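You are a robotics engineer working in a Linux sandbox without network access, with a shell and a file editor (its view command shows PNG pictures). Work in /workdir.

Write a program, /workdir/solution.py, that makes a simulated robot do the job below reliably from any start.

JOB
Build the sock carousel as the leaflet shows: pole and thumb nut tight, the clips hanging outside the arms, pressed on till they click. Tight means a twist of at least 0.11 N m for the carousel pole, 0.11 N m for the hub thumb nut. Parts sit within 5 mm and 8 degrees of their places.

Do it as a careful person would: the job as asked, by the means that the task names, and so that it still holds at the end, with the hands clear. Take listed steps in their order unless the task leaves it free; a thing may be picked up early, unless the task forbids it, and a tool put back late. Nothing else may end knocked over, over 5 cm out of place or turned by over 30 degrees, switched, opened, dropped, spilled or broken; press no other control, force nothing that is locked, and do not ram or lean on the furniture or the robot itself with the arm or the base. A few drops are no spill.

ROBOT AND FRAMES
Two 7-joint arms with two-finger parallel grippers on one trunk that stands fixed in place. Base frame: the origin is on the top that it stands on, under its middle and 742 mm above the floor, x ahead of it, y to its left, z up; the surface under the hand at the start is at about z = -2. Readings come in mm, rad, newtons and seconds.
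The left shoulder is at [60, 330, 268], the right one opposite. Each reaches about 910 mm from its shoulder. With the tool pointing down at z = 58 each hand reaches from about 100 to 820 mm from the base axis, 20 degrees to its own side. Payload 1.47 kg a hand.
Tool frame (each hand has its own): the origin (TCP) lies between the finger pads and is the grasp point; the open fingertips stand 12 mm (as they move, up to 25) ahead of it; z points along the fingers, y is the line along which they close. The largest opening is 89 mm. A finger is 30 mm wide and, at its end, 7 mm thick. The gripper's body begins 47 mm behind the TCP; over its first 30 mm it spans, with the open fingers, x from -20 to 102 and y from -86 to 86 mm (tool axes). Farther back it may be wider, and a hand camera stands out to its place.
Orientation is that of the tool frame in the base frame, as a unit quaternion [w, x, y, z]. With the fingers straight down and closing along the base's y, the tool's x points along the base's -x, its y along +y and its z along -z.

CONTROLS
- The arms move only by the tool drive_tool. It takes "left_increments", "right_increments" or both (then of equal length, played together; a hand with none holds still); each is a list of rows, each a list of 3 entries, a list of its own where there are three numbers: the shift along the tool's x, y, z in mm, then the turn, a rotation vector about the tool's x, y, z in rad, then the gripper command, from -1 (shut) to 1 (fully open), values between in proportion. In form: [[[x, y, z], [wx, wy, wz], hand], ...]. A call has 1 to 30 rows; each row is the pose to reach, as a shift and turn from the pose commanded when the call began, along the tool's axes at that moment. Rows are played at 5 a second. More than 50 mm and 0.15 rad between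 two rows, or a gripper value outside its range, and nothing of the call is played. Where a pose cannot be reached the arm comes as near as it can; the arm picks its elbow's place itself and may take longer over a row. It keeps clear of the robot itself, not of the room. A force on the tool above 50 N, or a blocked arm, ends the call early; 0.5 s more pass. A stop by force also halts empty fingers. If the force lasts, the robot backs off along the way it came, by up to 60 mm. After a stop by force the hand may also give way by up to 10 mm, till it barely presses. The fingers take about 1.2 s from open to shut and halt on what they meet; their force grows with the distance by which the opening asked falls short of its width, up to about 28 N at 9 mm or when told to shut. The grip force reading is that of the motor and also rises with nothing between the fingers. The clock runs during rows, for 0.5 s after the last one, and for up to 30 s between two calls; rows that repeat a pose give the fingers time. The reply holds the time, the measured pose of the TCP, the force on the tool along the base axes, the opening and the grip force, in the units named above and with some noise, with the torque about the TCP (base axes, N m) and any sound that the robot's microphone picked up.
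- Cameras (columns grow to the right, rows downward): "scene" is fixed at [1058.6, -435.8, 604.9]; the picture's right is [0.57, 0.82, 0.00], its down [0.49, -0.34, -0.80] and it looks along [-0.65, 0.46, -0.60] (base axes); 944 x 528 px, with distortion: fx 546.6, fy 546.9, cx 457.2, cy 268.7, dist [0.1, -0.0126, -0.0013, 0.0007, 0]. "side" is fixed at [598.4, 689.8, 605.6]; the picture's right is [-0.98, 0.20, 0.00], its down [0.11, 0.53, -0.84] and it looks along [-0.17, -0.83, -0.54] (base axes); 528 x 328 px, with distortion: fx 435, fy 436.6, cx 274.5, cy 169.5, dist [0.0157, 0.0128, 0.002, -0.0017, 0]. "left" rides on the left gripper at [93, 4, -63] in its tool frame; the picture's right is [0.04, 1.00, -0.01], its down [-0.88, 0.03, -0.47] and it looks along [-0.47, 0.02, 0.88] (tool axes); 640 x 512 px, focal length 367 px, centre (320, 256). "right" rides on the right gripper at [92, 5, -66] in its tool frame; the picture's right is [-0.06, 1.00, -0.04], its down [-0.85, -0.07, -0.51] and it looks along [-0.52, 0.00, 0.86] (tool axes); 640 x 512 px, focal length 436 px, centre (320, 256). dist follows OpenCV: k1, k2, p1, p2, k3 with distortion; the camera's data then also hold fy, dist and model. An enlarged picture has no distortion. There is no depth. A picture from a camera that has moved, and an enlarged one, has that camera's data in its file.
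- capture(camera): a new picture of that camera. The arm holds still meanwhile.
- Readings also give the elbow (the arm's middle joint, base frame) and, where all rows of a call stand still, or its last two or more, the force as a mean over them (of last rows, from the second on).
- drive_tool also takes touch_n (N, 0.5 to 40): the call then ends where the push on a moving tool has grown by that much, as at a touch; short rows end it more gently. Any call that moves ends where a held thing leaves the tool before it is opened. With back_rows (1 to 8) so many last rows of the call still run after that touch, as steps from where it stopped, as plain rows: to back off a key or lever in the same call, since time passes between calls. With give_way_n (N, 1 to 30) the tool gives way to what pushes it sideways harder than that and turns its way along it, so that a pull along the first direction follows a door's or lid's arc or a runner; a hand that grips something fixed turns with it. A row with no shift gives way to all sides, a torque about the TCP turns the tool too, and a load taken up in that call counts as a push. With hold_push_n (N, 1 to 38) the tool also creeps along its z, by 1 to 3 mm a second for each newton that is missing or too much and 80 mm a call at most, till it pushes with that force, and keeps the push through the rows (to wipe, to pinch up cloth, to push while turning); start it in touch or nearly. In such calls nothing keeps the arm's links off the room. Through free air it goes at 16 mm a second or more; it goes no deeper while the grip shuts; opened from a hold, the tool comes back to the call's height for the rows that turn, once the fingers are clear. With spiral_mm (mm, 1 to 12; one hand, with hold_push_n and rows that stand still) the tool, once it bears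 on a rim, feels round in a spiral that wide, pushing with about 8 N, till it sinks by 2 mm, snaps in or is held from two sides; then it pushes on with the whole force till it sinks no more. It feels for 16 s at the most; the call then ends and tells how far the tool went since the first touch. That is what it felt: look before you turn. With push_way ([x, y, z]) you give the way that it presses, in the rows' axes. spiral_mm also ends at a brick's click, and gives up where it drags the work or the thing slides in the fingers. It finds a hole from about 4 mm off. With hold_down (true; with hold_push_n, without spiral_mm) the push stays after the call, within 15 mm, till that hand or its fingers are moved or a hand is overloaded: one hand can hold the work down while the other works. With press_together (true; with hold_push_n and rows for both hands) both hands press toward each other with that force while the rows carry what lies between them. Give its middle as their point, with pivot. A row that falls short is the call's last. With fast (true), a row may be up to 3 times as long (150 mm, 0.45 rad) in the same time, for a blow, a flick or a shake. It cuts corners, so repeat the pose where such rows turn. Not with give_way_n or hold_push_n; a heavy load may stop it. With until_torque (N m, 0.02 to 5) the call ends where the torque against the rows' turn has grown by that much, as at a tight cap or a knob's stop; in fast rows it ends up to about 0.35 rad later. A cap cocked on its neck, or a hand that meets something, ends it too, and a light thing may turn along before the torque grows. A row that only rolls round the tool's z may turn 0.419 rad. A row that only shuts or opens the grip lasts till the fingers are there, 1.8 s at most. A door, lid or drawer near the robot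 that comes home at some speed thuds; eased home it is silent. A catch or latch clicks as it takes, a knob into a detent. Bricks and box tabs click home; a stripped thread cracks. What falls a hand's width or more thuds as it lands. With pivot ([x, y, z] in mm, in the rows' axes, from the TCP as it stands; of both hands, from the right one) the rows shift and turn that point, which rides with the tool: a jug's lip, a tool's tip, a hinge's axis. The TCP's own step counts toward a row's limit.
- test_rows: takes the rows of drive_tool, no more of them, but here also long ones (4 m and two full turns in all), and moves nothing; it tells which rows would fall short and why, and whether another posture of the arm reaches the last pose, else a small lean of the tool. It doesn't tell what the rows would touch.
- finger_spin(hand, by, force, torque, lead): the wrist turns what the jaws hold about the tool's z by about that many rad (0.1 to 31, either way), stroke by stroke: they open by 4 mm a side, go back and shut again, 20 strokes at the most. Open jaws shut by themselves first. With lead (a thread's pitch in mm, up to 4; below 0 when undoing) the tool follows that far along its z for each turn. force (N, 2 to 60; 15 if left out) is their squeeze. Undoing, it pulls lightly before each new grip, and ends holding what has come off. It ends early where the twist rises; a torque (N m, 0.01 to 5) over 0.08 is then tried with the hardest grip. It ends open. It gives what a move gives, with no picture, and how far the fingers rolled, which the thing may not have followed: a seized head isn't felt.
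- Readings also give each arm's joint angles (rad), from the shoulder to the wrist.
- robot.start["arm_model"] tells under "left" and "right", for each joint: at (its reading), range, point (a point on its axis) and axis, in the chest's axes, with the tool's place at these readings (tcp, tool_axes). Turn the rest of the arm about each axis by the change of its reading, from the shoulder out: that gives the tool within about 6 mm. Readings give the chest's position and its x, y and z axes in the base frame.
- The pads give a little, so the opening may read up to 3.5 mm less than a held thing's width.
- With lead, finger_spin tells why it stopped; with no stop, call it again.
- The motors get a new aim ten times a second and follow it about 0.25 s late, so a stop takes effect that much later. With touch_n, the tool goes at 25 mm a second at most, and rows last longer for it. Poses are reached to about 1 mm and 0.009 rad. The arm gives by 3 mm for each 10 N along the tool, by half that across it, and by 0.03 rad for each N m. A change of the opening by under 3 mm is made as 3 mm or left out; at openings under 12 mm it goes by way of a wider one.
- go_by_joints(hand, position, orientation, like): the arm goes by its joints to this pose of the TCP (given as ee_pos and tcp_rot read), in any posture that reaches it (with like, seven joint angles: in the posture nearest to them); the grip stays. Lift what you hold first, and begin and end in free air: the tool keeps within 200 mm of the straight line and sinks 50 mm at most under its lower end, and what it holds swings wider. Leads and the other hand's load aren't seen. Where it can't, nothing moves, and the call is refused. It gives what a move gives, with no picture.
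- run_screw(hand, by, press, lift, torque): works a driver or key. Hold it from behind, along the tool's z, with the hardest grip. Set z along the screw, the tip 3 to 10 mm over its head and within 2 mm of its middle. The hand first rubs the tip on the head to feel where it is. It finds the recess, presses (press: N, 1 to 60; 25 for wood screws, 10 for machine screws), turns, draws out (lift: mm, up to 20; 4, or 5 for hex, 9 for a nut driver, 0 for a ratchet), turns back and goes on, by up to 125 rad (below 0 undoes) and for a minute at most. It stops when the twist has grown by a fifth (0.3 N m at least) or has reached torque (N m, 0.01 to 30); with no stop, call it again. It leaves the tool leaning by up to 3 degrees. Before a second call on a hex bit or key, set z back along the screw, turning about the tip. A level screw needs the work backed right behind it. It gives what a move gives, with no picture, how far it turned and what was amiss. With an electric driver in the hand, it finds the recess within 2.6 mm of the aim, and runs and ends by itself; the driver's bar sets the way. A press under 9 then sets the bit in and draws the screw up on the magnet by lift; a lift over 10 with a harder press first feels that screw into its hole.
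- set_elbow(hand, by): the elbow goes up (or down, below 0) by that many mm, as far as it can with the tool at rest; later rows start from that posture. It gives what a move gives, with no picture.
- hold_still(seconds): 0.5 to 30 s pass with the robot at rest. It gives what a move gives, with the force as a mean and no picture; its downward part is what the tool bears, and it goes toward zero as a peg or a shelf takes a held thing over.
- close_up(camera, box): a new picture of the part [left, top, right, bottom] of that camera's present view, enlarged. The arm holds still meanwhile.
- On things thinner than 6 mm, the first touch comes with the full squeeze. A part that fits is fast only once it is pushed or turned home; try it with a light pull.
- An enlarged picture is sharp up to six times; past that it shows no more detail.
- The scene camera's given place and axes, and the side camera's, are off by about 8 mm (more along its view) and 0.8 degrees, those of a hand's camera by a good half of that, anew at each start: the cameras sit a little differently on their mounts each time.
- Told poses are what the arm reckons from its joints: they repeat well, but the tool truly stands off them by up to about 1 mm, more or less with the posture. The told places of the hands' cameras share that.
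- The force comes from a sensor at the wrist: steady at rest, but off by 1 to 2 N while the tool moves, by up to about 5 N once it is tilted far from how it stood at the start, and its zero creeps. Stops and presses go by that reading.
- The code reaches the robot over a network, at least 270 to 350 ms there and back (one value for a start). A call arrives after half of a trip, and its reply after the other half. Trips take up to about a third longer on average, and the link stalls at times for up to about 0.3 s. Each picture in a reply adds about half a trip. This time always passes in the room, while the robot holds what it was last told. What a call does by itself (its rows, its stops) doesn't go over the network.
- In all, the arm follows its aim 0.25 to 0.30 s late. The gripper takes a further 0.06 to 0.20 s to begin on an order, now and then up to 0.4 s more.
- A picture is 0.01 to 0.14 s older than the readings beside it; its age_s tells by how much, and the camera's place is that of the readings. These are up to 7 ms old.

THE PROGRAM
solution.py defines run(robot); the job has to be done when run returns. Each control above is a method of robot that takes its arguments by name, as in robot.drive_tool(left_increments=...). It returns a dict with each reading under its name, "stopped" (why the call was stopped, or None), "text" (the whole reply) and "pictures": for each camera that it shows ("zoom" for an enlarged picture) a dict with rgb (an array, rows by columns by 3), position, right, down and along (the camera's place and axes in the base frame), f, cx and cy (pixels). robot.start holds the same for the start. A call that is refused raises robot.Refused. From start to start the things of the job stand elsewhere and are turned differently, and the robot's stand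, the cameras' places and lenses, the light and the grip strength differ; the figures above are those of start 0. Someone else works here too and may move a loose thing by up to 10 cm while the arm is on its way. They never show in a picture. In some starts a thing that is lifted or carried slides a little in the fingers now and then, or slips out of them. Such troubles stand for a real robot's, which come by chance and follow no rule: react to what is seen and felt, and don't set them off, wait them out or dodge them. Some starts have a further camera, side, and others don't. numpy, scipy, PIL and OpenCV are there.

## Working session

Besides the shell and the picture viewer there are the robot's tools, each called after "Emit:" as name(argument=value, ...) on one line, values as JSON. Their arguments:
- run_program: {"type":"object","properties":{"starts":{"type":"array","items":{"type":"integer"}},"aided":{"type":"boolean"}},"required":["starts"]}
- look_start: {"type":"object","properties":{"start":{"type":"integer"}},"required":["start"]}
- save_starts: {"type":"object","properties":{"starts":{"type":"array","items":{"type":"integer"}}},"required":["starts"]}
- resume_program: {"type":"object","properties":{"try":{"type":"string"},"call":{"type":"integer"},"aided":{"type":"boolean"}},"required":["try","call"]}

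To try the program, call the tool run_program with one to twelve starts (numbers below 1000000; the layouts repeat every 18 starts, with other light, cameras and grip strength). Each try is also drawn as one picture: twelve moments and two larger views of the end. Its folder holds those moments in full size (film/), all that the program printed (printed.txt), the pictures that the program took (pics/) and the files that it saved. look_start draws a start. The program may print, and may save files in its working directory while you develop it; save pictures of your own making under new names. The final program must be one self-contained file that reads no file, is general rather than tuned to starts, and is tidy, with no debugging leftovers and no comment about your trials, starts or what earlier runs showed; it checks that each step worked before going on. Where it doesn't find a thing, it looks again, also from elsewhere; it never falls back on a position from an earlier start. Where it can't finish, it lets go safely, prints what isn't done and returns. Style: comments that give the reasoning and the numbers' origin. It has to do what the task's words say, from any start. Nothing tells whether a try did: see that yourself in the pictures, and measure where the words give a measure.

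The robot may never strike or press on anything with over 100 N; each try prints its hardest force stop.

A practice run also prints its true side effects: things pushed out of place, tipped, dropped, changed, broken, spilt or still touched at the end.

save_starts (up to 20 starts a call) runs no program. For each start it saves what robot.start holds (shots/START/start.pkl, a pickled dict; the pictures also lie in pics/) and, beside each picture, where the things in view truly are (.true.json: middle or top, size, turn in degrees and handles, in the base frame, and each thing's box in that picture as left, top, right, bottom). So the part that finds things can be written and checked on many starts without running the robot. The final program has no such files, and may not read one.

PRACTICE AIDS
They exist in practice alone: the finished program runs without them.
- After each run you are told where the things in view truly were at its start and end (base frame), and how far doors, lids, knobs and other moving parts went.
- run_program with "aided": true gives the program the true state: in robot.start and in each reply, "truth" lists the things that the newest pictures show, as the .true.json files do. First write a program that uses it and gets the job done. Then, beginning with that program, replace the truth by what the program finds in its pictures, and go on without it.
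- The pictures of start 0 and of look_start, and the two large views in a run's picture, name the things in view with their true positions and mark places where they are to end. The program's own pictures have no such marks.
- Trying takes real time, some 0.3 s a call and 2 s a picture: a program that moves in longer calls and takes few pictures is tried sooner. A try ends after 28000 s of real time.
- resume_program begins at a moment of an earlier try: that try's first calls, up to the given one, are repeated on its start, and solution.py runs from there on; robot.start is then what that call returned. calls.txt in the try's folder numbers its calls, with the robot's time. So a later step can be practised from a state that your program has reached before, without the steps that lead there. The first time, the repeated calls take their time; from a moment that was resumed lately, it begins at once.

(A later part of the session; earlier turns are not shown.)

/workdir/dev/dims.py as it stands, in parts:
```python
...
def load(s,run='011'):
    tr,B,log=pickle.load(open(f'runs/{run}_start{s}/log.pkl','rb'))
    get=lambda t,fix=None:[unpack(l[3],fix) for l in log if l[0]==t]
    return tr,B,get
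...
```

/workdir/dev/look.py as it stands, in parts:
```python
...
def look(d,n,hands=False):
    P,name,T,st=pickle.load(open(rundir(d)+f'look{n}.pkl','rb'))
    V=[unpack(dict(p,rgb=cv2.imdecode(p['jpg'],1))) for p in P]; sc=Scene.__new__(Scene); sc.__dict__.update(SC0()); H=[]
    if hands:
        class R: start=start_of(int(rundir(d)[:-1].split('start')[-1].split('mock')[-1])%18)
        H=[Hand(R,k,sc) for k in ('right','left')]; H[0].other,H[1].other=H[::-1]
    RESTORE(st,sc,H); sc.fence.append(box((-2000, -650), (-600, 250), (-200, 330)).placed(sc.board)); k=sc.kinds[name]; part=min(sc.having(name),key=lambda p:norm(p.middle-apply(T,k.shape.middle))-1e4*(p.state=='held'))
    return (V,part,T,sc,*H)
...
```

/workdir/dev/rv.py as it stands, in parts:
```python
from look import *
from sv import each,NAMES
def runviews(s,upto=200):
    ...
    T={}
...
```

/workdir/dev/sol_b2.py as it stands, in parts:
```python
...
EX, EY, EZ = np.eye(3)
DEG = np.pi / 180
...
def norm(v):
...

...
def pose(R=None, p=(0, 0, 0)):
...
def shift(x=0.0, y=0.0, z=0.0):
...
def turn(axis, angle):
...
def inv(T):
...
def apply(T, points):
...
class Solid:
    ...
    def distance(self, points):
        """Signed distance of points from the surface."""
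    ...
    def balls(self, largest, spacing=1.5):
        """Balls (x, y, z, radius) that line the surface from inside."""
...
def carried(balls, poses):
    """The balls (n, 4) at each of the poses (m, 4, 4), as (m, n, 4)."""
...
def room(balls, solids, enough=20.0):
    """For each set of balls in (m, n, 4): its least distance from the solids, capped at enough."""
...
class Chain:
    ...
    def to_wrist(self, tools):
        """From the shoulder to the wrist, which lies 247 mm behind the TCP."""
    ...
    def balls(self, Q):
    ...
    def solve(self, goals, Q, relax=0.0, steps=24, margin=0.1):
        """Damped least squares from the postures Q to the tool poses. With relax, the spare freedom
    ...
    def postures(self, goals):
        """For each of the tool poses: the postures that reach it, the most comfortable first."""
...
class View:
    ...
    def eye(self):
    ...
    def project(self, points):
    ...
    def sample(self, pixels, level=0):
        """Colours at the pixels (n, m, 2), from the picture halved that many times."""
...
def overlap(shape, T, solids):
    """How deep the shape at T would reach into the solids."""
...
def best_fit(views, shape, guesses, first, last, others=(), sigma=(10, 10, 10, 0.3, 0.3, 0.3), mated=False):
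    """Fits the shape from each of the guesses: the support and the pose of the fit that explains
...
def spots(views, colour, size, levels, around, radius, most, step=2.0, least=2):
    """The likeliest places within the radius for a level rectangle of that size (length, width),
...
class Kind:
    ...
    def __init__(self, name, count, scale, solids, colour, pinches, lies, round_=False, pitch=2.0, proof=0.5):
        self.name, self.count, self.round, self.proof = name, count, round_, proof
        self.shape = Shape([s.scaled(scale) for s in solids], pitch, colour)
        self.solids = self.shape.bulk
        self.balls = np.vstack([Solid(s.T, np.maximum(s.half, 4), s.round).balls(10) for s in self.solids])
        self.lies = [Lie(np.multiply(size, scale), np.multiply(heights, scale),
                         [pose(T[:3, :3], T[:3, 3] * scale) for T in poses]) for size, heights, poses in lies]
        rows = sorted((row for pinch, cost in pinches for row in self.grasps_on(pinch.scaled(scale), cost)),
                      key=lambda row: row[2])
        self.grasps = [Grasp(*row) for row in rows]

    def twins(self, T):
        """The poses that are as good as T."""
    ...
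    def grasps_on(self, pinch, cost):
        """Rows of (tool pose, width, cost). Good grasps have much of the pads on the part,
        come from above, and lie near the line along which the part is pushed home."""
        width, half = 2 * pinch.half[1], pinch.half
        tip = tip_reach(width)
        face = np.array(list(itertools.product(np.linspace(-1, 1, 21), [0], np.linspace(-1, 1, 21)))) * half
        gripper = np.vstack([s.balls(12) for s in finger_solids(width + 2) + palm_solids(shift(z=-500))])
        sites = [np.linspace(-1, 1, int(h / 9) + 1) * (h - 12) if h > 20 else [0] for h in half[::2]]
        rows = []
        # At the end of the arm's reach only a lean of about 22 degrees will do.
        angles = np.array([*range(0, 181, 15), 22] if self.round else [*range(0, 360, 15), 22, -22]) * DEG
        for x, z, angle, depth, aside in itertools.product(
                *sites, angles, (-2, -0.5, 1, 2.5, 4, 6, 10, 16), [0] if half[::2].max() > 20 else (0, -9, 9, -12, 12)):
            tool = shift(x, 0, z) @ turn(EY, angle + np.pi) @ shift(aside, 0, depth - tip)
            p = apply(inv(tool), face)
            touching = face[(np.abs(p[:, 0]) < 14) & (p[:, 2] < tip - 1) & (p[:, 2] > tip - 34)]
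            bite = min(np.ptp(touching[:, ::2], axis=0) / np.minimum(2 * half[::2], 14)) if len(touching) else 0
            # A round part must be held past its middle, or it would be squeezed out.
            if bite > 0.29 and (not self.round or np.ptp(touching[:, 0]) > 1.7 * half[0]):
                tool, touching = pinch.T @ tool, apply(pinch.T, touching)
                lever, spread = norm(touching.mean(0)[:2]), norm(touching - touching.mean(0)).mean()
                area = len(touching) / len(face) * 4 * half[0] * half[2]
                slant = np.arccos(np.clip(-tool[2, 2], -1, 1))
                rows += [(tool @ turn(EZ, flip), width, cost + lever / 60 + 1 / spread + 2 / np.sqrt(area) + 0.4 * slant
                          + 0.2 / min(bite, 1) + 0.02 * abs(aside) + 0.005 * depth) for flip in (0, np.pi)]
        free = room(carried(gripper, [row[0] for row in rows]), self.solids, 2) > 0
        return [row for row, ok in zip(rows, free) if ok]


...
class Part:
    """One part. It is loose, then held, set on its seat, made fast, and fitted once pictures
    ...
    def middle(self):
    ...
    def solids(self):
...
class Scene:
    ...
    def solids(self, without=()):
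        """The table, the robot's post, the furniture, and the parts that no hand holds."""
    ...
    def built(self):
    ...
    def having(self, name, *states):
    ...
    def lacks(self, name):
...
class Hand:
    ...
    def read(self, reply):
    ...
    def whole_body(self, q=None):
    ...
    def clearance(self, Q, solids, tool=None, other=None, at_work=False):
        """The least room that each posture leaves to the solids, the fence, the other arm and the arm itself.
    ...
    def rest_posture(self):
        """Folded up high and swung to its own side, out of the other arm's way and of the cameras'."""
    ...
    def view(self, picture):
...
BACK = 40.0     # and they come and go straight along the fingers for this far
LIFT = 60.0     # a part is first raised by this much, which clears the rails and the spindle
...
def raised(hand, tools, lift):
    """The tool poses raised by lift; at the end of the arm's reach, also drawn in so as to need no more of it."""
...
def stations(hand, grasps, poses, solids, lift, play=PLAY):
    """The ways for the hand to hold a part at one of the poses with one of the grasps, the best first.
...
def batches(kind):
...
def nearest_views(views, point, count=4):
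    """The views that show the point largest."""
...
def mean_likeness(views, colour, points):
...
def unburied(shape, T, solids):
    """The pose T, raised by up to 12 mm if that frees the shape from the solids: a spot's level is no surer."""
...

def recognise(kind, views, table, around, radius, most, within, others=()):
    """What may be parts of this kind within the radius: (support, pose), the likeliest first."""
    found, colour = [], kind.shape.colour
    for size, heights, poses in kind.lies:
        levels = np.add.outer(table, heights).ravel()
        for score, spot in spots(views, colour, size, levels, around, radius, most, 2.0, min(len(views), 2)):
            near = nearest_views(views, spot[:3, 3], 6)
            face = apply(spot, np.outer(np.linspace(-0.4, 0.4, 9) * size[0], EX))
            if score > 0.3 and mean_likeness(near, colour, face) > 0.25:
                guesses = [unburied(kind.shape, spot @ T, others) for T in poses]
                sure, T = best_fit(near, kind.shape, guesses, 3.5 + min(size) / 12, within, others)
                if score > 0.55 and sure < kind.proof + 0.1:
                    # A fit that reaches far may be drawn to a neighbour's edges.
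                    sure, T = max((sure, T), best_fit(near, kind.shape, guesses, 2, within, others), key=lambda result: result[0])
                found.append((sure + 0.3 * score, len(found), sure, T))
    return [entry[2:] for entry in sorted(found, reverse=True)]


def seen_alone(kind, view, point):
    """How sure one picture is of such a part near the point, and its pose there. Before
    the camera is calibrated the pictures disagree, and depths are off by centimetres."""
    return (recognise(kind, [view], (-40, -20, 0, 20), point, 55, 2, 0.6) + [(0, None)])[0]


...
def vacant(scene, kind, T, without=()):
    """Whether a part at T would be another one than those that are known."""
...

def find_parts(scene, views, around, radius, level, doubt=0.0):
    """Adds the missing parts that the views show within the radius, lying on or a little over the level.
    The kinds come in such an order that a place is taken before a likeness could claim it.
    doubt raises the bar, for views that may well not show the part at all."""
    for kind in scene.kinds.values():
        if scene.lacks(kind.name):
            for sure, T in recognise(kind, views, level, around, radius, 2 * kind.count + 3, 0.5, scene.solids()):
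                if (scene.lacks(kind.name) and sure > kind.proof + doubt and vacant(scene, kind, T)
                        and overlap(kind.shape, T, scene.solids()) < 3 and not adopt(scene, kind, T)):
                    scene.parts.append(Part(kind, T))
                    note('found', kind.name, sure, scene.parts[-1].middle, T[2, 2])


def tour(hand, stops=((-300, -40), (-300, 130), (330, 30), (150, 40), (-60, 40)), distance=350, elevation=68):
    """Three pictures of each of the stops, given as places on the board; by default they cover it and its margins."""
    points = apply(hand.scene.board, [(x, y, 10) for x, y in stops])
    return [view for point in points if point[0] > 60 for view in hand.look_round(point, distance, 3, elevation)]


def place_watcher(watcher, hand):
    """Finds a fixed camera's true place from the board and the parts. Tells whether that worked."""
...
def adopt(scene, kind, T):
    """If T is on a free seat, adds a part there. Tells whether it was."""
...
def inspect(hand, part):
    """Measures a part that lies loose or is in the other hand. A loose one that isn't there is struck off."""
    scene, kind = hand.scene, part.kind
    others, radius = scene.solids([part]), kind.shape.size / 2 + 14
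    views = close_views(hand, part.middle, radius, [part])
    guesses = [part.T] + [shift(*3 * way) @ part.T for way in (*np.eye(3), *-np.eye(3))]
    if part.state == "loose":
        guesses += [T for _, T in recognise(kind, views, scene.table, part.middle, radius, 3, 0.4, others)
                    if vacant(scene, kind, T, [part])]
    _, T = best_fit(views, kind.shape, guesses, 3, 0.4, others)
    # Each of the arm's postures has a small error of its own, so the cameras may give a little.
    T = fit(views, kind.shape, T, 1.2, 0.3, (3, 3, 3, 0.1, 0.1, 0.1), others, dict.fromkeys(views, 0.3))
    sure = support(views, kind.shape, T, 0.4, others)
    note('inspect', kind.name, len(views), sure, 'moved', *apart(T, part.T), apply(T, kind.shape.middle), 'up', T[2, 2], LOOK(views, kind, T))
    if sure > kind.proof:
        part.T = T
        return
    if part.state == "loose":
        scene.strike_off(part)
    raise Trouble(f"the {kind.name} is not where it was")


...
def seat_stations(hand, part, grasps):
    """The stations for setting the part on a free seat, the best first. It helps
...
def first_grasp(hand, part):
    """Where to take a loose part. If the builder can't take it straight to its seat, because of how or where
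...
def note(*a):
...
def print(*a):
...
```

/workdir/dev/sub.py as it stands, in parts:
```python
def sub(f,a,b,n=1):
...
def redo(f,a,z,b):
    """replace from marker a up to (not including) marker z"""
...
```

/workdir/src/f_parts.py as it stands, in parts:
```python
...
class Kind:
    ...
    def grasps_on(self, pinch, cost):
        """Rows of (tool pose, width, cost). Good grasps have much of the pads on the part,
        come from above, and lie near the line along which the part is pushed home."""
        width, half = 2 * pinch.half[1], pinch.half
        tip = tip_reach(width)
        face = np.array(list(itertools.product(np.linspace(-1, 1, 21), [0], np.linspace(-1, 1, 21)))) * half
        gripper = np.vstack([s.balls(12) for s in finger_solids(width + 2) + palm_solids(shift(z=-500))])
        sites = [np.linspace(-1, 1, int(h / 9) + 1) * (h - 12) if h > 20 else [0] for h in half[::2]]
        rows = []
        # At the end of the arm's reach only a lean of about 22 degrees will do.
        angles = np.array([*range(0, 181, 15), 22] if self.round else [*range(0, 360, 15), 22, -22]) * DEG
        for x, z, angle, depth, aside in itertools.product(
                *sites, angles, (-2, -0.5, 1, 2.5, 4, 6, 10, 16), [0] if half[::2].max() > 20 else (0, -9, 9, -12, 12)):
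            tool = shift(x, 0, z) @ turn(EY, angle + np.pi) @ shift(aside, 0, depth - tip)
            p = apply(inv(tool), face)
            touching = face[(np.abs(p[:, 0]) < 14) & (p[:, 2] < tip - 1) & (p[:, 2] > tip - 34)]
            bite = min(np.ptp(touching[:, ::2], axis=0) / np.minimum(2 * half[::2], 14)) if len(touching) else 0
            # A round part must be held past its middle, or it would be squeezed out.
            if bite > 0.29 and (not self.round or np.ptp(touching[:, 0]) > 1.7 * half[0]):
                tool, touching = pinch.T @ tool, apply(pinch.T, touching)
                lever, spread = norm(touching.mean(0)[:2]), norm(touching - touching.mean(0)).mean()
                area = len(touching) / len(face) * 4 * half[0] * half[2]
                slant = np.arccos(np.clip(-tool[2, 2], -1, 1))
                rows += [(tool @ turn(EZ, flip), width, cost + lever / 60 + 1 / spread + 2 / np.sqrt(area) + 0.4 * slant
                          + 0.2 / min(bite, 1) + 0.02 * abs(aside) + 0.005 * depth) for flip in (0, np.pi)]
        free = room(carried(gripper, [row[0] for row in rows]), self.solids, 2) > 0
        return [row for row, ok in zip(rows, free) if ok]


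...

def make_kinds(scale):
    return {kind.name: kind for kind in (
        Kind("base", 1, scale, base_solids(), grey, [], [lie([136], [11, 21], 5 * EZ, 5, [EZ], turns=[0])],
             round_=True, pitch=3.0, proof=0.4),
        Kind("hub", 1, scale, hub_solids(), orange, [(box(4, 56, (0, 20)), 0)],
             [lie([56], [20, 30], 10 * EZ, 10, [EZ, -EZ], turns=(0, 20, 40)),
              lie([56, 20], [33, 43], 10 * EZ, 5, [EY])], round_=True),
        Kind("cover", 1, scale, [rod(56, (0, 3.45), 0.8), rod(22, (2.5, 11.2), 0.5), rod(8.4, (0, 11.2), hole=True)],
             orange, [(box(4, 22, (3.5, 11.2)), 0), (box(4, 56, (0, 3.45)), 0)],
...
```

```bash
cd /workdir && cp -r src dev/src_bak3 && cat > dev/t6.py <<'E'
from look import *
import time
for s,n in (('85','c925'),('86','c731')):
    V,part,T,sc,R,L=look(s,n,True); nut=sc.having('nut')[0]; k=nut.kind; solids=sc.solids([nut])
    print(s,nut.middle.round(1),'board',apply(inv(sc.board),nut.middle).round(),'table',round(sc.table,1),'bottom',apply(nut.T,k.shape.core)[:,2].min().round(1),len(k.grasps),nut.T[:3,2].round(3))
    for play in (9,4.5):
      f=[x for b in batches(k) for x in stations(R,b,k.twins(nut.T),solids,LIFT,play)]
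      print(' play',play,len(f),sorted({(int(round(np.arccos(-x.grasp.T[2,2])/DEG)),int(norm(R.chain.to_wrist(x.tool))//10*10)) for x in f}))
      g={id(x.grasp):x.grasp for x in f}; p=seat_stations(R,nut,list(g.values())); print('  put',sorted({int(round(np.arccos(-x.grasp.T[2,2])/DEG)) for x in p}))
    for a in (15,22,30,45,60):
        G=[g for g in k.grasps if abs(np.arccos(-g.T[2,2])/DEG-a)<1]; tools=(np.array(k.twins(nut.T))[None]@np.array([g.T for g in G])[:,None]).reshape(-1,4,4)
        w=norm(R.chain.to_wrist(tools)); ok=w<725
        fr=np.min([room(carried(R.balls(G[0].width+p,True),tools[ok]),solids,6) for p in (0,9)],0) if ok.any() else [np.nan]
        print('  ',a,len(G),w.min().round(),np.sort(fr)[::-1][:6].round(1))
E
./py dev/t6.py; ./py dev/at.py 85 905 -359 2 70 940 985
```

```text
85 [ 905.  -359.4    1.9] board [ 393. -106.   -3.] table -5.2 bottom -5.5 886 [-0.02  0.01  1.  ]
 play 9 14 [(60, 650)]
  put [60]
 play 4.5 17 [(60, 650), (60, 660)]
  put [60]
   15 68 758.0 [nan]
   22 68 728.0 [nan]
   30 68 696.0 [6. 6. 6. 6. 6. 6.]
   45 66 648.0 [-1.3 -1.4 -1.5 -1.8 -1.9 -2. ]
   60 58 620.0 [5.6 4.8 4.4 4.1 3.7 3.1]
86 [ 863.9 -382.7   -2.7] board [371. -32.  -4.] table -9.5 bottom -10.1 886 [0.   0.02 1.  ]
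 play 9 0 []
  put []
 play 4.5 0 []
  put []
   15 68 724.0 [-6.3 -6.3 -7.6 -8.9]
   22 68 694.0 [6.  6.  6.  6.  6.  5.3]
   30 68 662.0 [6.  6.  6.  6.  5.9 5.9]
   45 66 613.0 [-7.4 -8.1 -8.2 -8.6 -8.8 -8.9]
   60 58 584.0 [ -8.6  -9.6 -10.5 -11.6 -11.7 -12.1]
6
```

```bash
cd /workdir && cat > dev/t6.py <<'E'
from look import *
for s,n in (('85','c925'),('86','c731')):
    V,part,T,sc,R,L=look(s,n,True); nut=sc.having('nut')[0]; k=nut.kind; solids=sc.solids([nut]); hand=R
    for a in (22,30):
        G=[g for g in k.grasps if abs(np.arccos(-g.T[2,2])/DEG-a)<1 and g.width>25]; tools=(np.array(k.twins(nut.T))[None]@np.array([g.T for g in G])[:,None]).reshape(-1,4,4)
        w=norm(R.chain.to_wrist(tools)); index=np.flatnonzero(w<725); width=G[0].width; play=9; lift=60; out=[]
        for wider, back, up in ((play, 0, 0), (0, 0, 0), (play, BACK / 3, 0),(play, BACK, 0), (0, 0, lift / 5), (0, 0, lift / 2), (0, 0, lift)):
            fr=room(carried(hand.balls(width + wider, True), shift(z=up) @ tools[index] @ shift(z=-back)),solids,6); index=index[fr>1]; out.append(len(index))
            if not len(index): break
        print(s,a,out)
        if not len(index): continue
        P=hand.chain.postures(tools[index]); gripper, parked = hand.balls(width + play), hand.other.whole_body(hand.other.rest_posture()); seen=set()
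        for i,some in zip(index,P):
            key=(i%16,round(tools[i][0,0],1))
            if key in seen: continue
            seen.add(key); r=[]
            for q in some[:1]:
                r.append(int(hand.clearance(q,solids,gripper,parked,True)[0]))
                for away in (tools[i]@shift(z=-BACK),raised(hand,tools[i],lift)):
                    b,ok=hand.chain.solve(away,[q]); r.append((bool(ok[0]),round(float(np.abs(b-q).max()),1),int(hand.clearance(b,solids,gripper,parked,True)[0])))
            print('   ',tools[i][:3,2].round(2),'x',tools[i][0,0].round(1),int(w[i]),r)
E
./py dev/t6.py
```

```text
85 22 [0]
85 30 [31, 28, 28, 28, 28, 28, 28]
    [ 0.49 -0.19 -0.85] x 0.8 723 []
    [ 0.52  0.01 -0.85] x 0.9 714 []
    [ 0.52  0.01 -0.85] x -0.9 714 []
86 22 [32, 29, 29, 29, 29, 29, 29]
    [ 0.37 -0.06 -0.93] x 0.9 717 []
    [ 0.36  0.08 -0.93] x 0.9 723 []
    [ 0.33 -0.2  -0.92] x 0.8 724 []
    [ 0.33 -0.2  -0.92] x -0.8 724 []
    [ 0.36  0.08 -0.93] x -0.9 718 []
86 30 [33, 27, 27, 27, 27, 27, 27]
    [ 0.49 -0.08 -0.87] x 0.9 680 [-5, (True, 0.2, 8), (True, 0.1, 29)]
    [ 0.48  0.12 -0.87] x 0.8 688 [4, (True, 0.2, 21), (True, 0.1, 40)]
    [ 0.48  0.12 -0.87] x -0.8 688 [4, (True, 0.2, 21), (True, 0.1, 40)]
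```

```bash
cd /workdir && cat > dev/t6.py <<'E'
from look import *
import lib,inspect as I,time
src=open('/workdir/src/f_parts.py').read().replace('[*range(0, 181, 15), 22] if','[*range(0, 181, 15), 22, 26, 34, 38] if')
ns=dict(lib.__dict__); exec(src,ns)
s,n=sys.argv[1:3]
V,part,T,sc,R,L=look(s,n,True); nut=sc.having('nut')[0]; k=nut.kind; k2=ns['make_kinds'](sc.scale)['nut']; T0=nut.T
def ok(k,poses,solids):
    G=[g for g in k.grasps if -g.T[2,2]>0.1 and g.width>25]
    f=stations(R,G,poses,solids,LIFT,9); return sorted({int(round(np.arccos(-x.grasp.T[2,2])/DEG)) for x in f})
for x,y,dz in itertools.product((372,395),(-100,-30,60),(0,)):
    p=apply(sc.board,(x,y,0)); T=shift(p[0],p[1],T0[2,3])@turn(EZ,x+y)
    a=sc.solids([nut]); b=sc.solids([nut]+[p for p in sc.built() if p.kind.name!='base'])
    print(x,y,int(norm(p[:2]-R.chain.shoulder[:2])),ok(k,k.twins(T),a),ok(k2,k.twins(T),a),ok(k2,k.twins(T)+k.twins(T@turn(EZ,.196)),a),'free',ok(k,k.twins(T),b),flush=True)
E
(timeout 550 ./py dev/t6.py 85 c925 > dev/o1.txt &) ; timeout 550 ./py dev/t6.py 86 c731; sleep 5; cat dev/o1.txt; python3 - <<'E'
import json,glob,numpy as np
for s in range(18):
    T={}
    for f in glob.glob('/workdir/shots/%d/pics/*true.json'%s): T.update({(t['name'],tuple(t['centre'])):t for t in json.load(open(f))})
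    print(s,[(t['name'][-4:],int(min(np.hypot(t['centre'][0]-60,t['centre'][1]-y) for y in (330,-330)))) for t in T.values() if min(np.hypot(t['centre'][0]-60,t['centre'][1]-y) for y in (330,-330))>765],end='; ')
E
```

```text
372 -100 805 [22, 30] [22, 26, 30, 34] [22, 26, 30, 34] free [22, 30]
372 -30 806 [30] [26, 30] [26, 30] free [22, 30]
372 60 816 [] [26] [26, 30] free [30, 45, 60]
395 -100 828 [30, 45, 60] [30, 34, 38, 45, 60] [26, 30, 34, 38, 45, 60] free [30, 45, 60]
395 -30 829 [] [] [30, 34] free [30]
395 60 839 [] [] [] free [30, 45, 60]
372 -100 824 [45, 60] [38, 45, 60] [38, 45, 60] free [30, 45, 60]
372 -30 825 [] [] [] free [30]
372 60 836 [] [] [] free [30, 45, 60]
395 -100 847 [60] [60] [34, 38, 60] free [60]
395 -30 848 [] [] [] free []
395 60 858 [] [] [] free [45, 60]Traceback (most recent call last):
  File "<stdin>", line 4, in <module>
TypeError: string indices must be integers, not 'str'
```

```bash
cd /workdir && cat dev/sub.py; cat dev/lib.py | head -30; ./py - <<'E'
from sub import *
# flips and finer leans
sub('f_parts','''        rows = sorted((row for pinch''','''        # The turns that leave it looking much the same.
        levels = [[T for T in poses if np.abs(T[2, :3]).max() > 0.999] for _, _, poses in self.lies]
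        self.flips = [np.eye(4)] + [inv(poses[0]) @ T for poses in levels for T in poses[1:]]
        rows = sorted((row for pinch''')
sub('f_parts','''        # At the end of the arm's reach only a lean of about 22 degrees will do.
        angles = np.array([*range(0, 181, 15), 22] if self.round else [*range(0, 360, 15), 22, -22]) * DEG''',
'''        # At the end of the arm's reach the lean has to be just right.
        angles = np.array([*range(0, 181, 15), 22, 26, 36] if self.round else [*range(0, 360, 15), 22, -22]) * DEG''')
redo('j_survey','def recognise(','def seen_alone','''def right_way_up(kind, views, T, within, others):
    """The support and the pose of a part that is at T but may be turned over or end for end."""
    return best_fit(views, kind.shape, [T @ flip for flip in kind.flips], 2.5, within, others)


def recognise(kind, views, table, around, radius, most, within, others=()):
    """What may be parts of this kind within the radius: (support, pose), the likeliest first."""
    found, colour = [], kind.shape.colour
    for size, heights, poses in kind.lies:
        levels = np.add.outer(table, heights).ravel()
        for score, spot in spots(views, colour, size, levels, around, radius, most, 2.0, min(len(views), 2)):
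            near = nearest_views(views, spot[:3, 3], 6)
            face = apply(spot, np.outer(np.linspace(-0.4, 0.4, 9) * size[0], EX))
            if score > 0.3 and mean_likeness(near, colour, face) > 0.25:
                guesses = [unburied(kind.shape, spot @ T, others) for T in poses]
                sure, T = best_fit(near, kind.shape, guesses, 3.5 + min(size) / 12, within, others)
                if score > 0.55 and sure < kind.proof + 0.1:
                    # A fit that reaches far may be drawn to a neighbour's edges.
                    sure, T = max((sure, T), best_fit(near, kind.shape, guesses, 2, within, others), key=lambda result: result[0])
                if 0.3 < sure < 0.7:
                    sure, T = right_way_up(kind, near, T, within, others)
                found.append((sure + 0.3 * score, len(found), sure, T))
    return [entry[2:] for entry in sorted(found, reverse=True)]


def colour_guesses(shape, views, point):
    """The poses near the point, turned any way at all, that put most of the shape on its colour.
    The best of many random ones are bettered by ever smaller random steps."""
    random, points = np.random.default_rng(0), shape.core[::len(shape.core) // 40] - shape.middle

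    def cover(R, at):
        places = points @ R.reshape(-1, 3, 3).transpose(0, 2, 1) + at.reshape(-1, 1, 3)
        return sum(shape.colour(view.sample(view.project(places), 1)).mean(1) for view in views).reshape(at.shape[:-1])

    R, at = Rotation.random(4000, 0).as_matrix(), point + random.normal(0, shape.size / 6, (4000, 3))
    best = np.argsort(cover(R, at))[-40:]
    for spread in np.geomspace(0.6, 0.04, 8):
        steps = random.normal(0, spread, (2, 40, 60, 3)) * np.linspace(0, 1, 60)[:, None] ** 0.5
        R = Rotation.from_rotvec(steps[0].reshape(-1, 3)).as_matrix().reshape(40, 60, 3, 3) @ R[best][:, None]
        at = at[best][:, None] + steps[1] * shape.size / 5
        best = np.arange(40), cover(R, at).argmax(1)
    R, at = R[best], at[best]
    return [pose(R[k], at[k]) @ shift(*-shape.middle) for k in np.argsort(cover(R, at))[-8:]]


def recognise_leaning(scene, kind, views, level, around, radius):
    """Like recognise, for a part that has fallen and leans on something at any angle."""
    shape, found, others = kind.shape, [], scene.solids()
    points = [T[:3, 3] for _, T in spots(views, shape.colour, [min(kind.lies[0].size)], level + np.arange(12, 50, 12), around, radius, 40)]
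    points = [point for point in points if all(s.distance(point) > 10 for part in scene.having(kind.name) for s in part.solids())]
    for point in points[:8]:
        near = nearest_views(views, point, 6)
        if mean_likeness(near, shape.colour, point[None]) > 0.4:
            _, T = best_fit(near, shape, colour_guesses(shape, near, point), 3.5, 0.5, others)
            found.append(right_way_up(kind, near, T, 0.5, others))
    return sorted(found, key=lambda result: -result[0])


''')
redo('j_survey','def find_parts(','def tour(','''def find_parts(scene, views, around, radius, level, doubt=0.0):
    """Adds the missing parts that the views show within the radius, lying on or a little over the level.
    The kinds come in such an order that a place is taken before a likeness could claim it.
    doubt raises the bar, for views that may well not show the part at all."""
    def admit(kind, found, bar):
        for sure, T in found:
            if (scene.lacks(kind.name) and sure > bar and vacant(scene, kind, T)
                    and overlap(kind.shape, T, scene.solids()) < 3 and not adopt(scene, kind, T)):
                scene.parts.append(Part(kind, T))
                note('found', kind.name, sure, scene.parts[-1].middle, T[2, 2])

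    for kind in scene.kinds.values():
        if scene.lacks(kind.name):
            admit(kind, recognise(kind, views, level, around, radius, 2 * kind.count + 3, 0.5, scene.solids()), kind.proof + doubt)
    for kind in scene.kinds.values():
        if scene.lacks(kind.name):
            admit(kind, recognise_leaning(scene, kind, views, level, around, radius), kind.proof + 0.1)


''')
sub('k_look','''    _, T = best_fit(views, kind.shape, guesses, 3, 0.4, others)
''','''    _, T = right_way_up(kind, views, best_fit(views, kind.shape, guesses, 3, 0.4, others)[1], 0.4, others)
''')
E
cat > dev/t7.py <<'E'
from rv import *
import time
V0,part,T,sc,R,L=look('81','c1296',True)
A=[v for v in runviews(81,1400) if v.n>1258 and not v.zoom]
for v in A: v.T=v.told@R.fix; v.white=R.white
print(len(A),sc.last_seen); k=sc.kinds['clip']
for V,c,r in ((A[:5],np.append(sc.last_seen[:2],0),200),(A[:20],sc.board[:3,3],500),(A,sc.board[:3,3],700)):
    t=time.time(); f=recognise_leaning(sc,k,V,sc.table,c,r)
    print(round(time.time()-t),[(round(float(s),2),apply(T,k.shape.middle).round(),round(float(overlap(k.shape,T,sc.solids())),1)) for s,T in f])
p=Part(k,f[0][1]); sc.parts.append(p); pickle.dump(p.T,open('/tmp/lean.pkl','wb'))
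t=time.time(); s=first_grasp(R,p); print(time.time()-t,s.hand.name,s.cost,s.grasp.T.round(2),s.tool.round(2),s.grasp.width)
E
./py dev/t7.py
```

```text
def sub(f,a,b,n=1):
    import glob
    f,=glob.glob(f'/workdir/src/{f}*') if '/' not in f else [f]
    s=open(f).read(); assert s.count(a)>=1,(f,a); open(f,'w').write(s.replace(a,b) if n==0 else s.replace(a,b,n))
def redo(f,a,z,b):
    """replace from marker a up to (not including) marker z"""
    import glob
    f,=glob.glob(f'/workdir/src/{f}*') if '/' not in f else [f]
    s=open(f).read(); i=s.index(a); j=s.index(z,i+1) if z else len(s); open(f,'w').write(s[:i]+b+s[j:])
import glob,pickle,sys,os,json,time
os.chdir("/workdir"); sys.path.insert(0,"/workdir/dev")
for f in sorted(glob.glob('/workdir/src/*_*.py')): exec(compile(open(f).read(),f,'exec'))
from truths import truth as true_things
np.set_printoptions(precision=2,suppress=True,linewidth=180)
def start_of(s): return pickle.load(open(f'/workdir/shots/{s}/start.pkl','rb'))
def tile(ims,cols,out='dev/m1.png',w=None):
    if w: ims=[cv2.resize(i,(w,int(i.shape[0]*w/i.shape[1])),interpolation=cv2.INTER_AREA if w<i.shape[1] else cv2.INTER_CUBIC) for i in ims]
    h=max(i.shape[0] for i in ims); w=max(i.shape[1] for i in ims)
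    M=np.zeros((h*((len(ims)+cols-1)//cols),w*cols,3),np.uint8)
    for k,i in enumerate(ims):
        if i.ndim==2: i=np.dstack([i]*3)
        M[(k//cols)*h:(k//cols)*h+i.shape[0],(k%cols)*w:(k%cols)*w+i.shape[1]]=i
    cv2.imwrite(out,M[...,::-1])
def label(im,t,at=(4,16),col=(255,0,0),s=.5): cv2.putText(im,str(t),(int(at[0]),int(at[1])),cv2.FONT_HERSHEY_SIMPLEX,s,col,1,cv2.LINE_AA); return im
def unpack(p,fix=None):
    v=View(p,fix,p.get('white',1.0),[Solid(*b) for b in p['blockers']])
    if fix is None: v.T=p['T']
    return v
def draw(view,shape,T,im=None,S=1.0,others=(),col=None,within=0.4):
    if im is None: im=cv2.resize(view.rgb,None,fx=S,fy=S,interpolation=cv2.INTER_CUBIC)
    vis=shape.visible(view,T,others)
    if len(vis[0])<4: return im
    e=Edges(view,shape,T,within,vis)
    for p,ok in zip((e.pixels+.5)*S-.5,(e.strength>.3)&(np.abs(e.offset)<e.reach)):
        cv2.circle(im,(int(p[0]*16),int(p[1]*16)),18,col or ((0,255,0) if ok else (255,0,255)),-1,cv2.LINE_AA,4)
    return im
exec(open("/workdir/dev/note.py").read())
62 NoneTraceback (most recent call last):
  File "/workdir/dev/t7.py", line 7, in <module>
    for V,c,r in ((A[:5],np.append(sc.last_seen[:2],0),200),(A[:20],sc.board[:3,3],500),(A,sc.board[:3,3],700)):
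                                   ~~~~~~~~~~~~^^^^
TypeError: 'NoneType' object is not subscriptable
```

```bash
cd /workdir && wc -l src/*.py && ls dev exp && ls runs | tail -20 && cat mk.sh && cat dev/sub.py
```

```text
    96 src/a_geom.py
   100 src/b_solids.py
   145 src/c_kin.py
    80 src/d_view.py
   199 src/e_fit.py
    67 src/e_spot.py
   163 src/f_parts.py
    48 src/g_scene.py
   318 src/h_hand.py
   118 src/i_grasp.py
   270 src/j_survey.py
   321 src/k_look.py
   192 src/l_handle.py
   211 src/m_join.py
    89 src/n_build.py
  2417 total
dev:
at.py
base16.pkl
base3.pkl
cal16.pkl
cal3.pkl
cand36.pkl
cand37.pkl
cand40.pkl
cand41.pkl
cand46.pkl
cand51.pkl
cl.sh
clipside.png
col.py
cs.sh
dims.py
dims2.py
fix36.pkl
fix37.pkl
fix38.pkl
fix39.pkl
fix40.pkl
fix41.pkl
fix43.pkl
fix44.pkl
fix46.pkl
fix47.pkl
fix49.pkl
fix50.pkl
fix51.pkl
fx36.pkl
fx37.pkl
fx38.pkl
fx39.pkl
fx40.pkl
fx41.pkl
fx43.pkl
fx44.pkl
fx46.pkl
fx47.pkl
fx49.pkl
fx50.pkl
fx51.pkl
holds.py
lib.py
look.py
m1.png
m2.png
mock.py
mock36.txt
mock37.txt
mock38.txt
mock39.txt
mock40.txt
mock41.txt
mock43.txt
mock44.txt
mock46.txt
mock47.txt
mock49.txt
mock50.txt
mock51.txt
mockall.txt
mont.py
montage.py
note.py
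o1.txt
ov_arm.py
parts36.pkl
parts37.pkl
parts38.pkl
parts39.pkl
parts40.pkl
parts41.pkl
parts43.pkl
parts44.pkl
parts46.pkl
parts47.pkl
parts49.pkl
parts50.pkl
parts51.pkl
rv.py
selfc.py
showlog.py
sol_b1.py
sol_b2.py
spin.py
src_bak1
src_bak2
src_bak3
stats.py
sub.py
sv.py
t1.py
t2.py
t3.py
t4.py
t5.py
t6.py
t7.py
t_board.py
t_cal.py
t_creep.py
t_first.py
t_fx.py
t_parts.py
t_search.py
t_turn.py
t_watch.py
t_when.py
truths.py
why.py

exp:
base0.py
base1.py
base2.py
base3.py
e1.py
e10.py
e11.py
e12.py
e13.py
e14.py
e15.py
e2.py
e3.py
e4.py
e5.py
e6.py
e7.py
e8.py
e9.py
probe.py
real.py
state77.py
027_start64
027_start65
027_start67
027_start69
027_start70
027_start71
028_start72
028_start76
028_start77
028_start78
028_start79
028_start80
028_start81
028_start82
028_start83
028_start84
028_start85
028_start86
029_probe
030_probe
#!/bin/sh
# usage: mk.sh SECONDS files...   (practice build with a wall-clock watchdog)
S=$1; shift
cat "$@" > /workdir/solution.py
cat >> /workdir/solution.py <<EOT


_run = run
def run(robot):
    import threading, os, sys, _thread, time, faulthandler
    def dog():
        time.sleep($S); print('WATCHDOG'); _thread.interrupt_main()
        time.sleep(60); os._exit(1)
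    threading.Thread(target=dog, daemon=True).start()
    try:
        _run(robot)
    except KeyboardInterrupt:
        import traceback; traceback.print_exc(file=sys.stdout)
EOT
python3 -m py_compile /workdir/solution.py
def sub(f,a,b,n=1):
    import glob
    f,=glob.glob(f'/workdir/src/{f}*') if '/' not in f else [f]
    s=open(f).read(); assert s.count(a)>=1,(f,a); open(f,'w').write(s.replace(a,b) if n==0 else s.replace(a,b,n))
def redo(f,a,z,b):
    """replace from marker a up to (not including) marker z"""
    import glob
    f,=glob.glob(f'/workdir/src/{f}*') if '/' not in f else [f]
    s=open(f).read(); i=s.index(a); j=s.index(z,i+1) if z else len(s); open(f,'w').write(s[:i]+b+s[j:])
```

```bash
cd /workdir && cat src/l_handle.py
```

```text
# --------------------------------------------------------------------------
# Taking, passing and setting down parts.
# --------------------------------------------------------------------------

def approach(station, T):
    """Travels to the pose T close to a station, in that station's posture."""
    (q,), _ = station.hand.chain.solve(T, [station.q])
    if not station.hand.go(q):
        raise Trouble("there is no free way for the arm")


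def grasp_now(hand):
    return Grasp(inv(hand.hold), hand.gap + 1, 0)


def seize(station, part):
    """Shuts the fingers on the part, after a last look that it is still there."""
    hand, shape, tool = station.hand, part.kind.shape, station.tool
    note('seize', part.kind.name, hand.name, 'cost', station.cost, 'grasp', station.grasp.T[:3, 3], station.grasp.T[:3, 2], station.grasp.T[:3, 0], 'w', station.grasp.width, 'tool z', tool[:3, 2])
    hand.jaws(station.opening)
    approach(station, tool @ shift(z=-BACK))
    if hand.calibrated:
        view, others = hand.snap(part.middle, shape.size / 2 + 8), hand.scene.solids([part])
        T = fit([view], shape, part.T, 1.5, 0.5, (1, 1, 1, 0.01, 0.01, 0.01), others)
        met, total = edge_counts([view], shape, T, 0.5, others)
        note('  still there', met / total, int(total), (T - part.T)[:3, 3])
        if total > 30 and met / total < 0.7 * part.kind.proof:
            raise Trouble(f"the {part.kind.name} has been moved")
    # The force reading is off by up to 2 N while the tool moves, so 5 N is a real touch.
    if not hand.slide(tool @ shift(z=-15), 10, touch_n=5)["stopped"]:
        hand.slide(tool, 3, touch_n=5)
    short = (inv(hand.T) @ tool)[:3, 3]
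    if norm(short) < 2.5:
        hand.jaws(0)
    else:
        hand.barred.append(tool)
    note('  shut', short, 'gap', hand.gap, hand.force)
    # The pads give by up to 3.5 mm.
    if not station.grasp.width - 4.5 < hand.gap < station.grasp.width + 1.5:
        withdraw(hand, station.opening)
        raise Trouble(f"the fingers did not get the {part.kind.name}")
    hand.load, hand.hold, part.state = part, shift(short[0], 0, short[2]) @ inv(station.grasp.T), "held"


def withdraw(hand, opening):
    hand.jaws(opening)
    hand.slide(hand.aim @ shift(z=-BACK), 12)


def let_go(hand, state):
    hand.release(state)
    withdraw(hand, hand.gap + PLAY + 1)


def seat_stations(hand, part, grasps):
    """The stations for setting the part on a free seat, the best first. It helps
    if a fixed camera sees the seat from another side than the hand's own camera."""
    scene, goals = hand.scene, [shift(z=1) @ T for T in free_seats(hand.scene, part.kind)[1]]

    def rated(station):
        seat = goals[station.target][:3, 3]
        own = unit((station.tool @ hand.mount)[:3, 3] - seat)
        alike = min([own @ unit(watcher.whole.eye - seat) for watcher in scene.watchers] or [0])
        return station._replace(cost=station.cost + 0.3 * max(alike, 0) + 2 * max(alike - 0.8, 0))

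    found = stations(hand, grasps, goals, scene.solids([part]), JOINTS[part.kind.name].entry + HOVER)
    return sorted(map(rated, found), key=lambda station: station.cost)


def final_grasps(hand, part):
    """A choice of the grasps with which the hand can set the part on a free seat."""
    found = []
    for batch in batches(part.kind):
        if len(found) < len(batch):
            found += best_of_each(seat_stations(hand, part, batch))
    return [Grasp(s.grasp.T, s.grasp.width, s.cost) for s in found]


def straight_on(hand, part, play=PLAY):
    """The best station at which the hand can take the part so as to set it on a free seat; or None."""
    solids, found = hand.scene.solids([part]), []
    for batch in batches(part.kind):
        # Even the easiest two stations add about 0.5 to twice the grasp's own cost.
        if found and (2 * batch[0].cost + 0.5 > min(found)[0] or len(found) > 60):
            break
        picks = {id(s.grasp): s for s in stations(hand, batch, part.kind.twins(part.T), solids, LIFT, play)[::-1]}
        for put in best_of_each(seat_stations(hand, part, [s.grasp for s in picks.values()])):
            found.append((picks[id(put.grasp)].cost + put.cost, len(found), picks[id(put.grasp)]))
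    return min(found)[2] if found else None


def first_grasp(hand, part):
    """Where to take a loose part. If the builder can't take it straight to its seat, because of how or where
    it lies, it goes by way of the other hand; failing that, it is taken anyhow and laid somewhere better."""
    station = straight_on(hand, part) or straight_on(hand, part, PLAY / 2)
    if station:
        return station
    kind, solids, finals = part.kind, hand.scene.solids([part]), final_grasps(hand, part)
    # In a tight spot the jaws may come a little askew or aside; they square the part up as they shut.
    place = about(part.T, kind.shape.middle)
    askew = [place(np.array([0, y, z, roll, 0, 0]))
             for y, z in ((0, 0), (3, 0), (-3, 0), (0, 3), (0, -3)) for roll in (0, -0.2, 0.2, -0.4, 0.4)]
    for poses, play in ((kind.twins(part.T), PLAY), (kind.twins(part.T), PLAY / 2), (askew, PLAY)):
        anyhow = []
        for picker in (hand.other, hand):
            picks = best_of_each([s for batch in batches(kind) for s in stations(picker, batch, poses, solids, LIFT, play)])
            for station in picks[::1 + len(picks) // 8]:
                if passing(picker, kind, station.grasp, finals, hand):
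                    return station
            anyhow += picks[:1]
        if anyhow:
            return min(anyhow, key=lambda station: station.cost)
    hand.barred, hand.other.barred = [], []
    raise Trouble(f"there is no way to take the {kind.name}")


def next_part(hand, name):
    """The loose part to take next: none that lies under another or has just made trouble, and
    the awkward ones while most seats are free, as long as they can go straight on."""
    def unready(part):
        others = [s for other in hand.scene.parts if other is not part and other.state == "loose" for s in other.solids()]
        return part.tries // 2 + any(overlap(part.kind.shape, shift(z=z) @ part.T, others) > 2 for z in (6, 12, 20, 30))

    loose = hand.scene.having(name, "loose")
    ready = sorted((part for part in loose if unready(part) == min(map(unready, loose))),
                   key=lambda part: (round(part.T[2, 2]), -norm(part.middle - hand.chain.shoulder)))
    return next((part for part in ready if len(ready) > 1 and straight_on(hand, part)), ready[0])


def pick_up(hand, name):
    part = next_part(hand, name)
    part.tries += 1
    inspect(hand, part)
    station = first_grasp(hand, part)
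    station.hand.other.rest()
    seize(station, part)
    part.taken_from = part.T
    if station.hand.slide(raised(station.hand, station.hand.aim, LIFT), 10)["stopped"]:
        station.hand.still()
        let_go(station.hand, "loose")
        raise Trouble(f"the {name} is caught on something")


def hand_over(giver, builder):
    """Passes the part to the other hand, or where that can't be done, lays it within the reach of both."""
    part = giver.load
    pair = passing(giver, part.kind, grasp_now(giver), final_grasps(builder, part), builder)
    if not pair:
        return set_down(giver, elsewhere=True)
    giver.other.rest()
    approach(pair[0], pair[0].tool)
    if giver is builder:
        check_hold(giver, [look_at_load(giver)])
    part.T = giver.T @ giver.hold
    if giver is not builder:
        inspect(builder, part)
        giver.hold = inv(giver.T) @ part.T
    seize(pair[1]._replace(tool=part.T @ pair[1].grasp.T), part)
    let_go(giver, "held")
    giver.rest()


def clear_spots(hand):
    """Poses for laying the held part on the board or between it and the leaflet: as it lay before, or with
    the fingers pointing down. The best have room all round, also from the carousel, and both hands reach them."""
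    scene, part, poses, costs = hand.scene, hand.load, [], []
    for x, y in itertools.product(range(-320, 321, 40), (-5, 30, 65, 95, 215)):
        spot = apply(scene.board, (x, y, 0 if y < 150 else scene.table - scene.board[2, 3]))
        cost = (max(max(norm((spot - each.chain.shoulder)[:2]) for each in (hand, hand.other)) - 620, 0) / 4
                + max(200 - norm(spot - scene.having("base")[0].middle), 0) / 4
                - min([s.distance(spot + 10 * EZ) for s in scene.solids() if s.high[2] > spot[2] + 2] + [70]))
        for (extra, R), angle in itertools.product(((0, part.taken_from), (30, turn(EX, np.pi) @ hand.hold)), range(0, 360, 90)):
            T = shift(*spot) @ turn(EZ, angle * DEG) @ pose(R[:3, :3]) @ shift(*-part.kind.shape.middle)
            poses.append(shift(z=spot[2] - apply(T, part.kind.shape.core)[:, 2].min()) @ T)
            costs.append(cost + extra)
    return [poses[k] for k in np.argsort(costs)]


def set_down(hand, elsewhere=False):
    """Puts the part back where it came from, or else on a clear spot. A clip would topple off its rail."""
    part, clear = hand.load, clear_spots(hand)
    back = [] if elsewhere or part.kind.name == "clip" else [part.taken_from]
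    for some in (back, clear[:12], clear[12:60], clear[60:300]):
        for station in stations(hand, [grasp_now(hand)], [shift(z=4) @ T for T in some], hand.scene.solids(), BACK)[:1]:
            note('set down', part.kind.name, hand.name, station.tool[:3, 3])
            hand.other.rest()
            approach(station, raised(hand, station.tool, BACK))
            hand.slide(shift(z=-8) @ station.tool, 3, touch_n=4)
            return let_go(hand, "loose")
    raise Trouble(f"there is no place for the {part.kind.name}")
```

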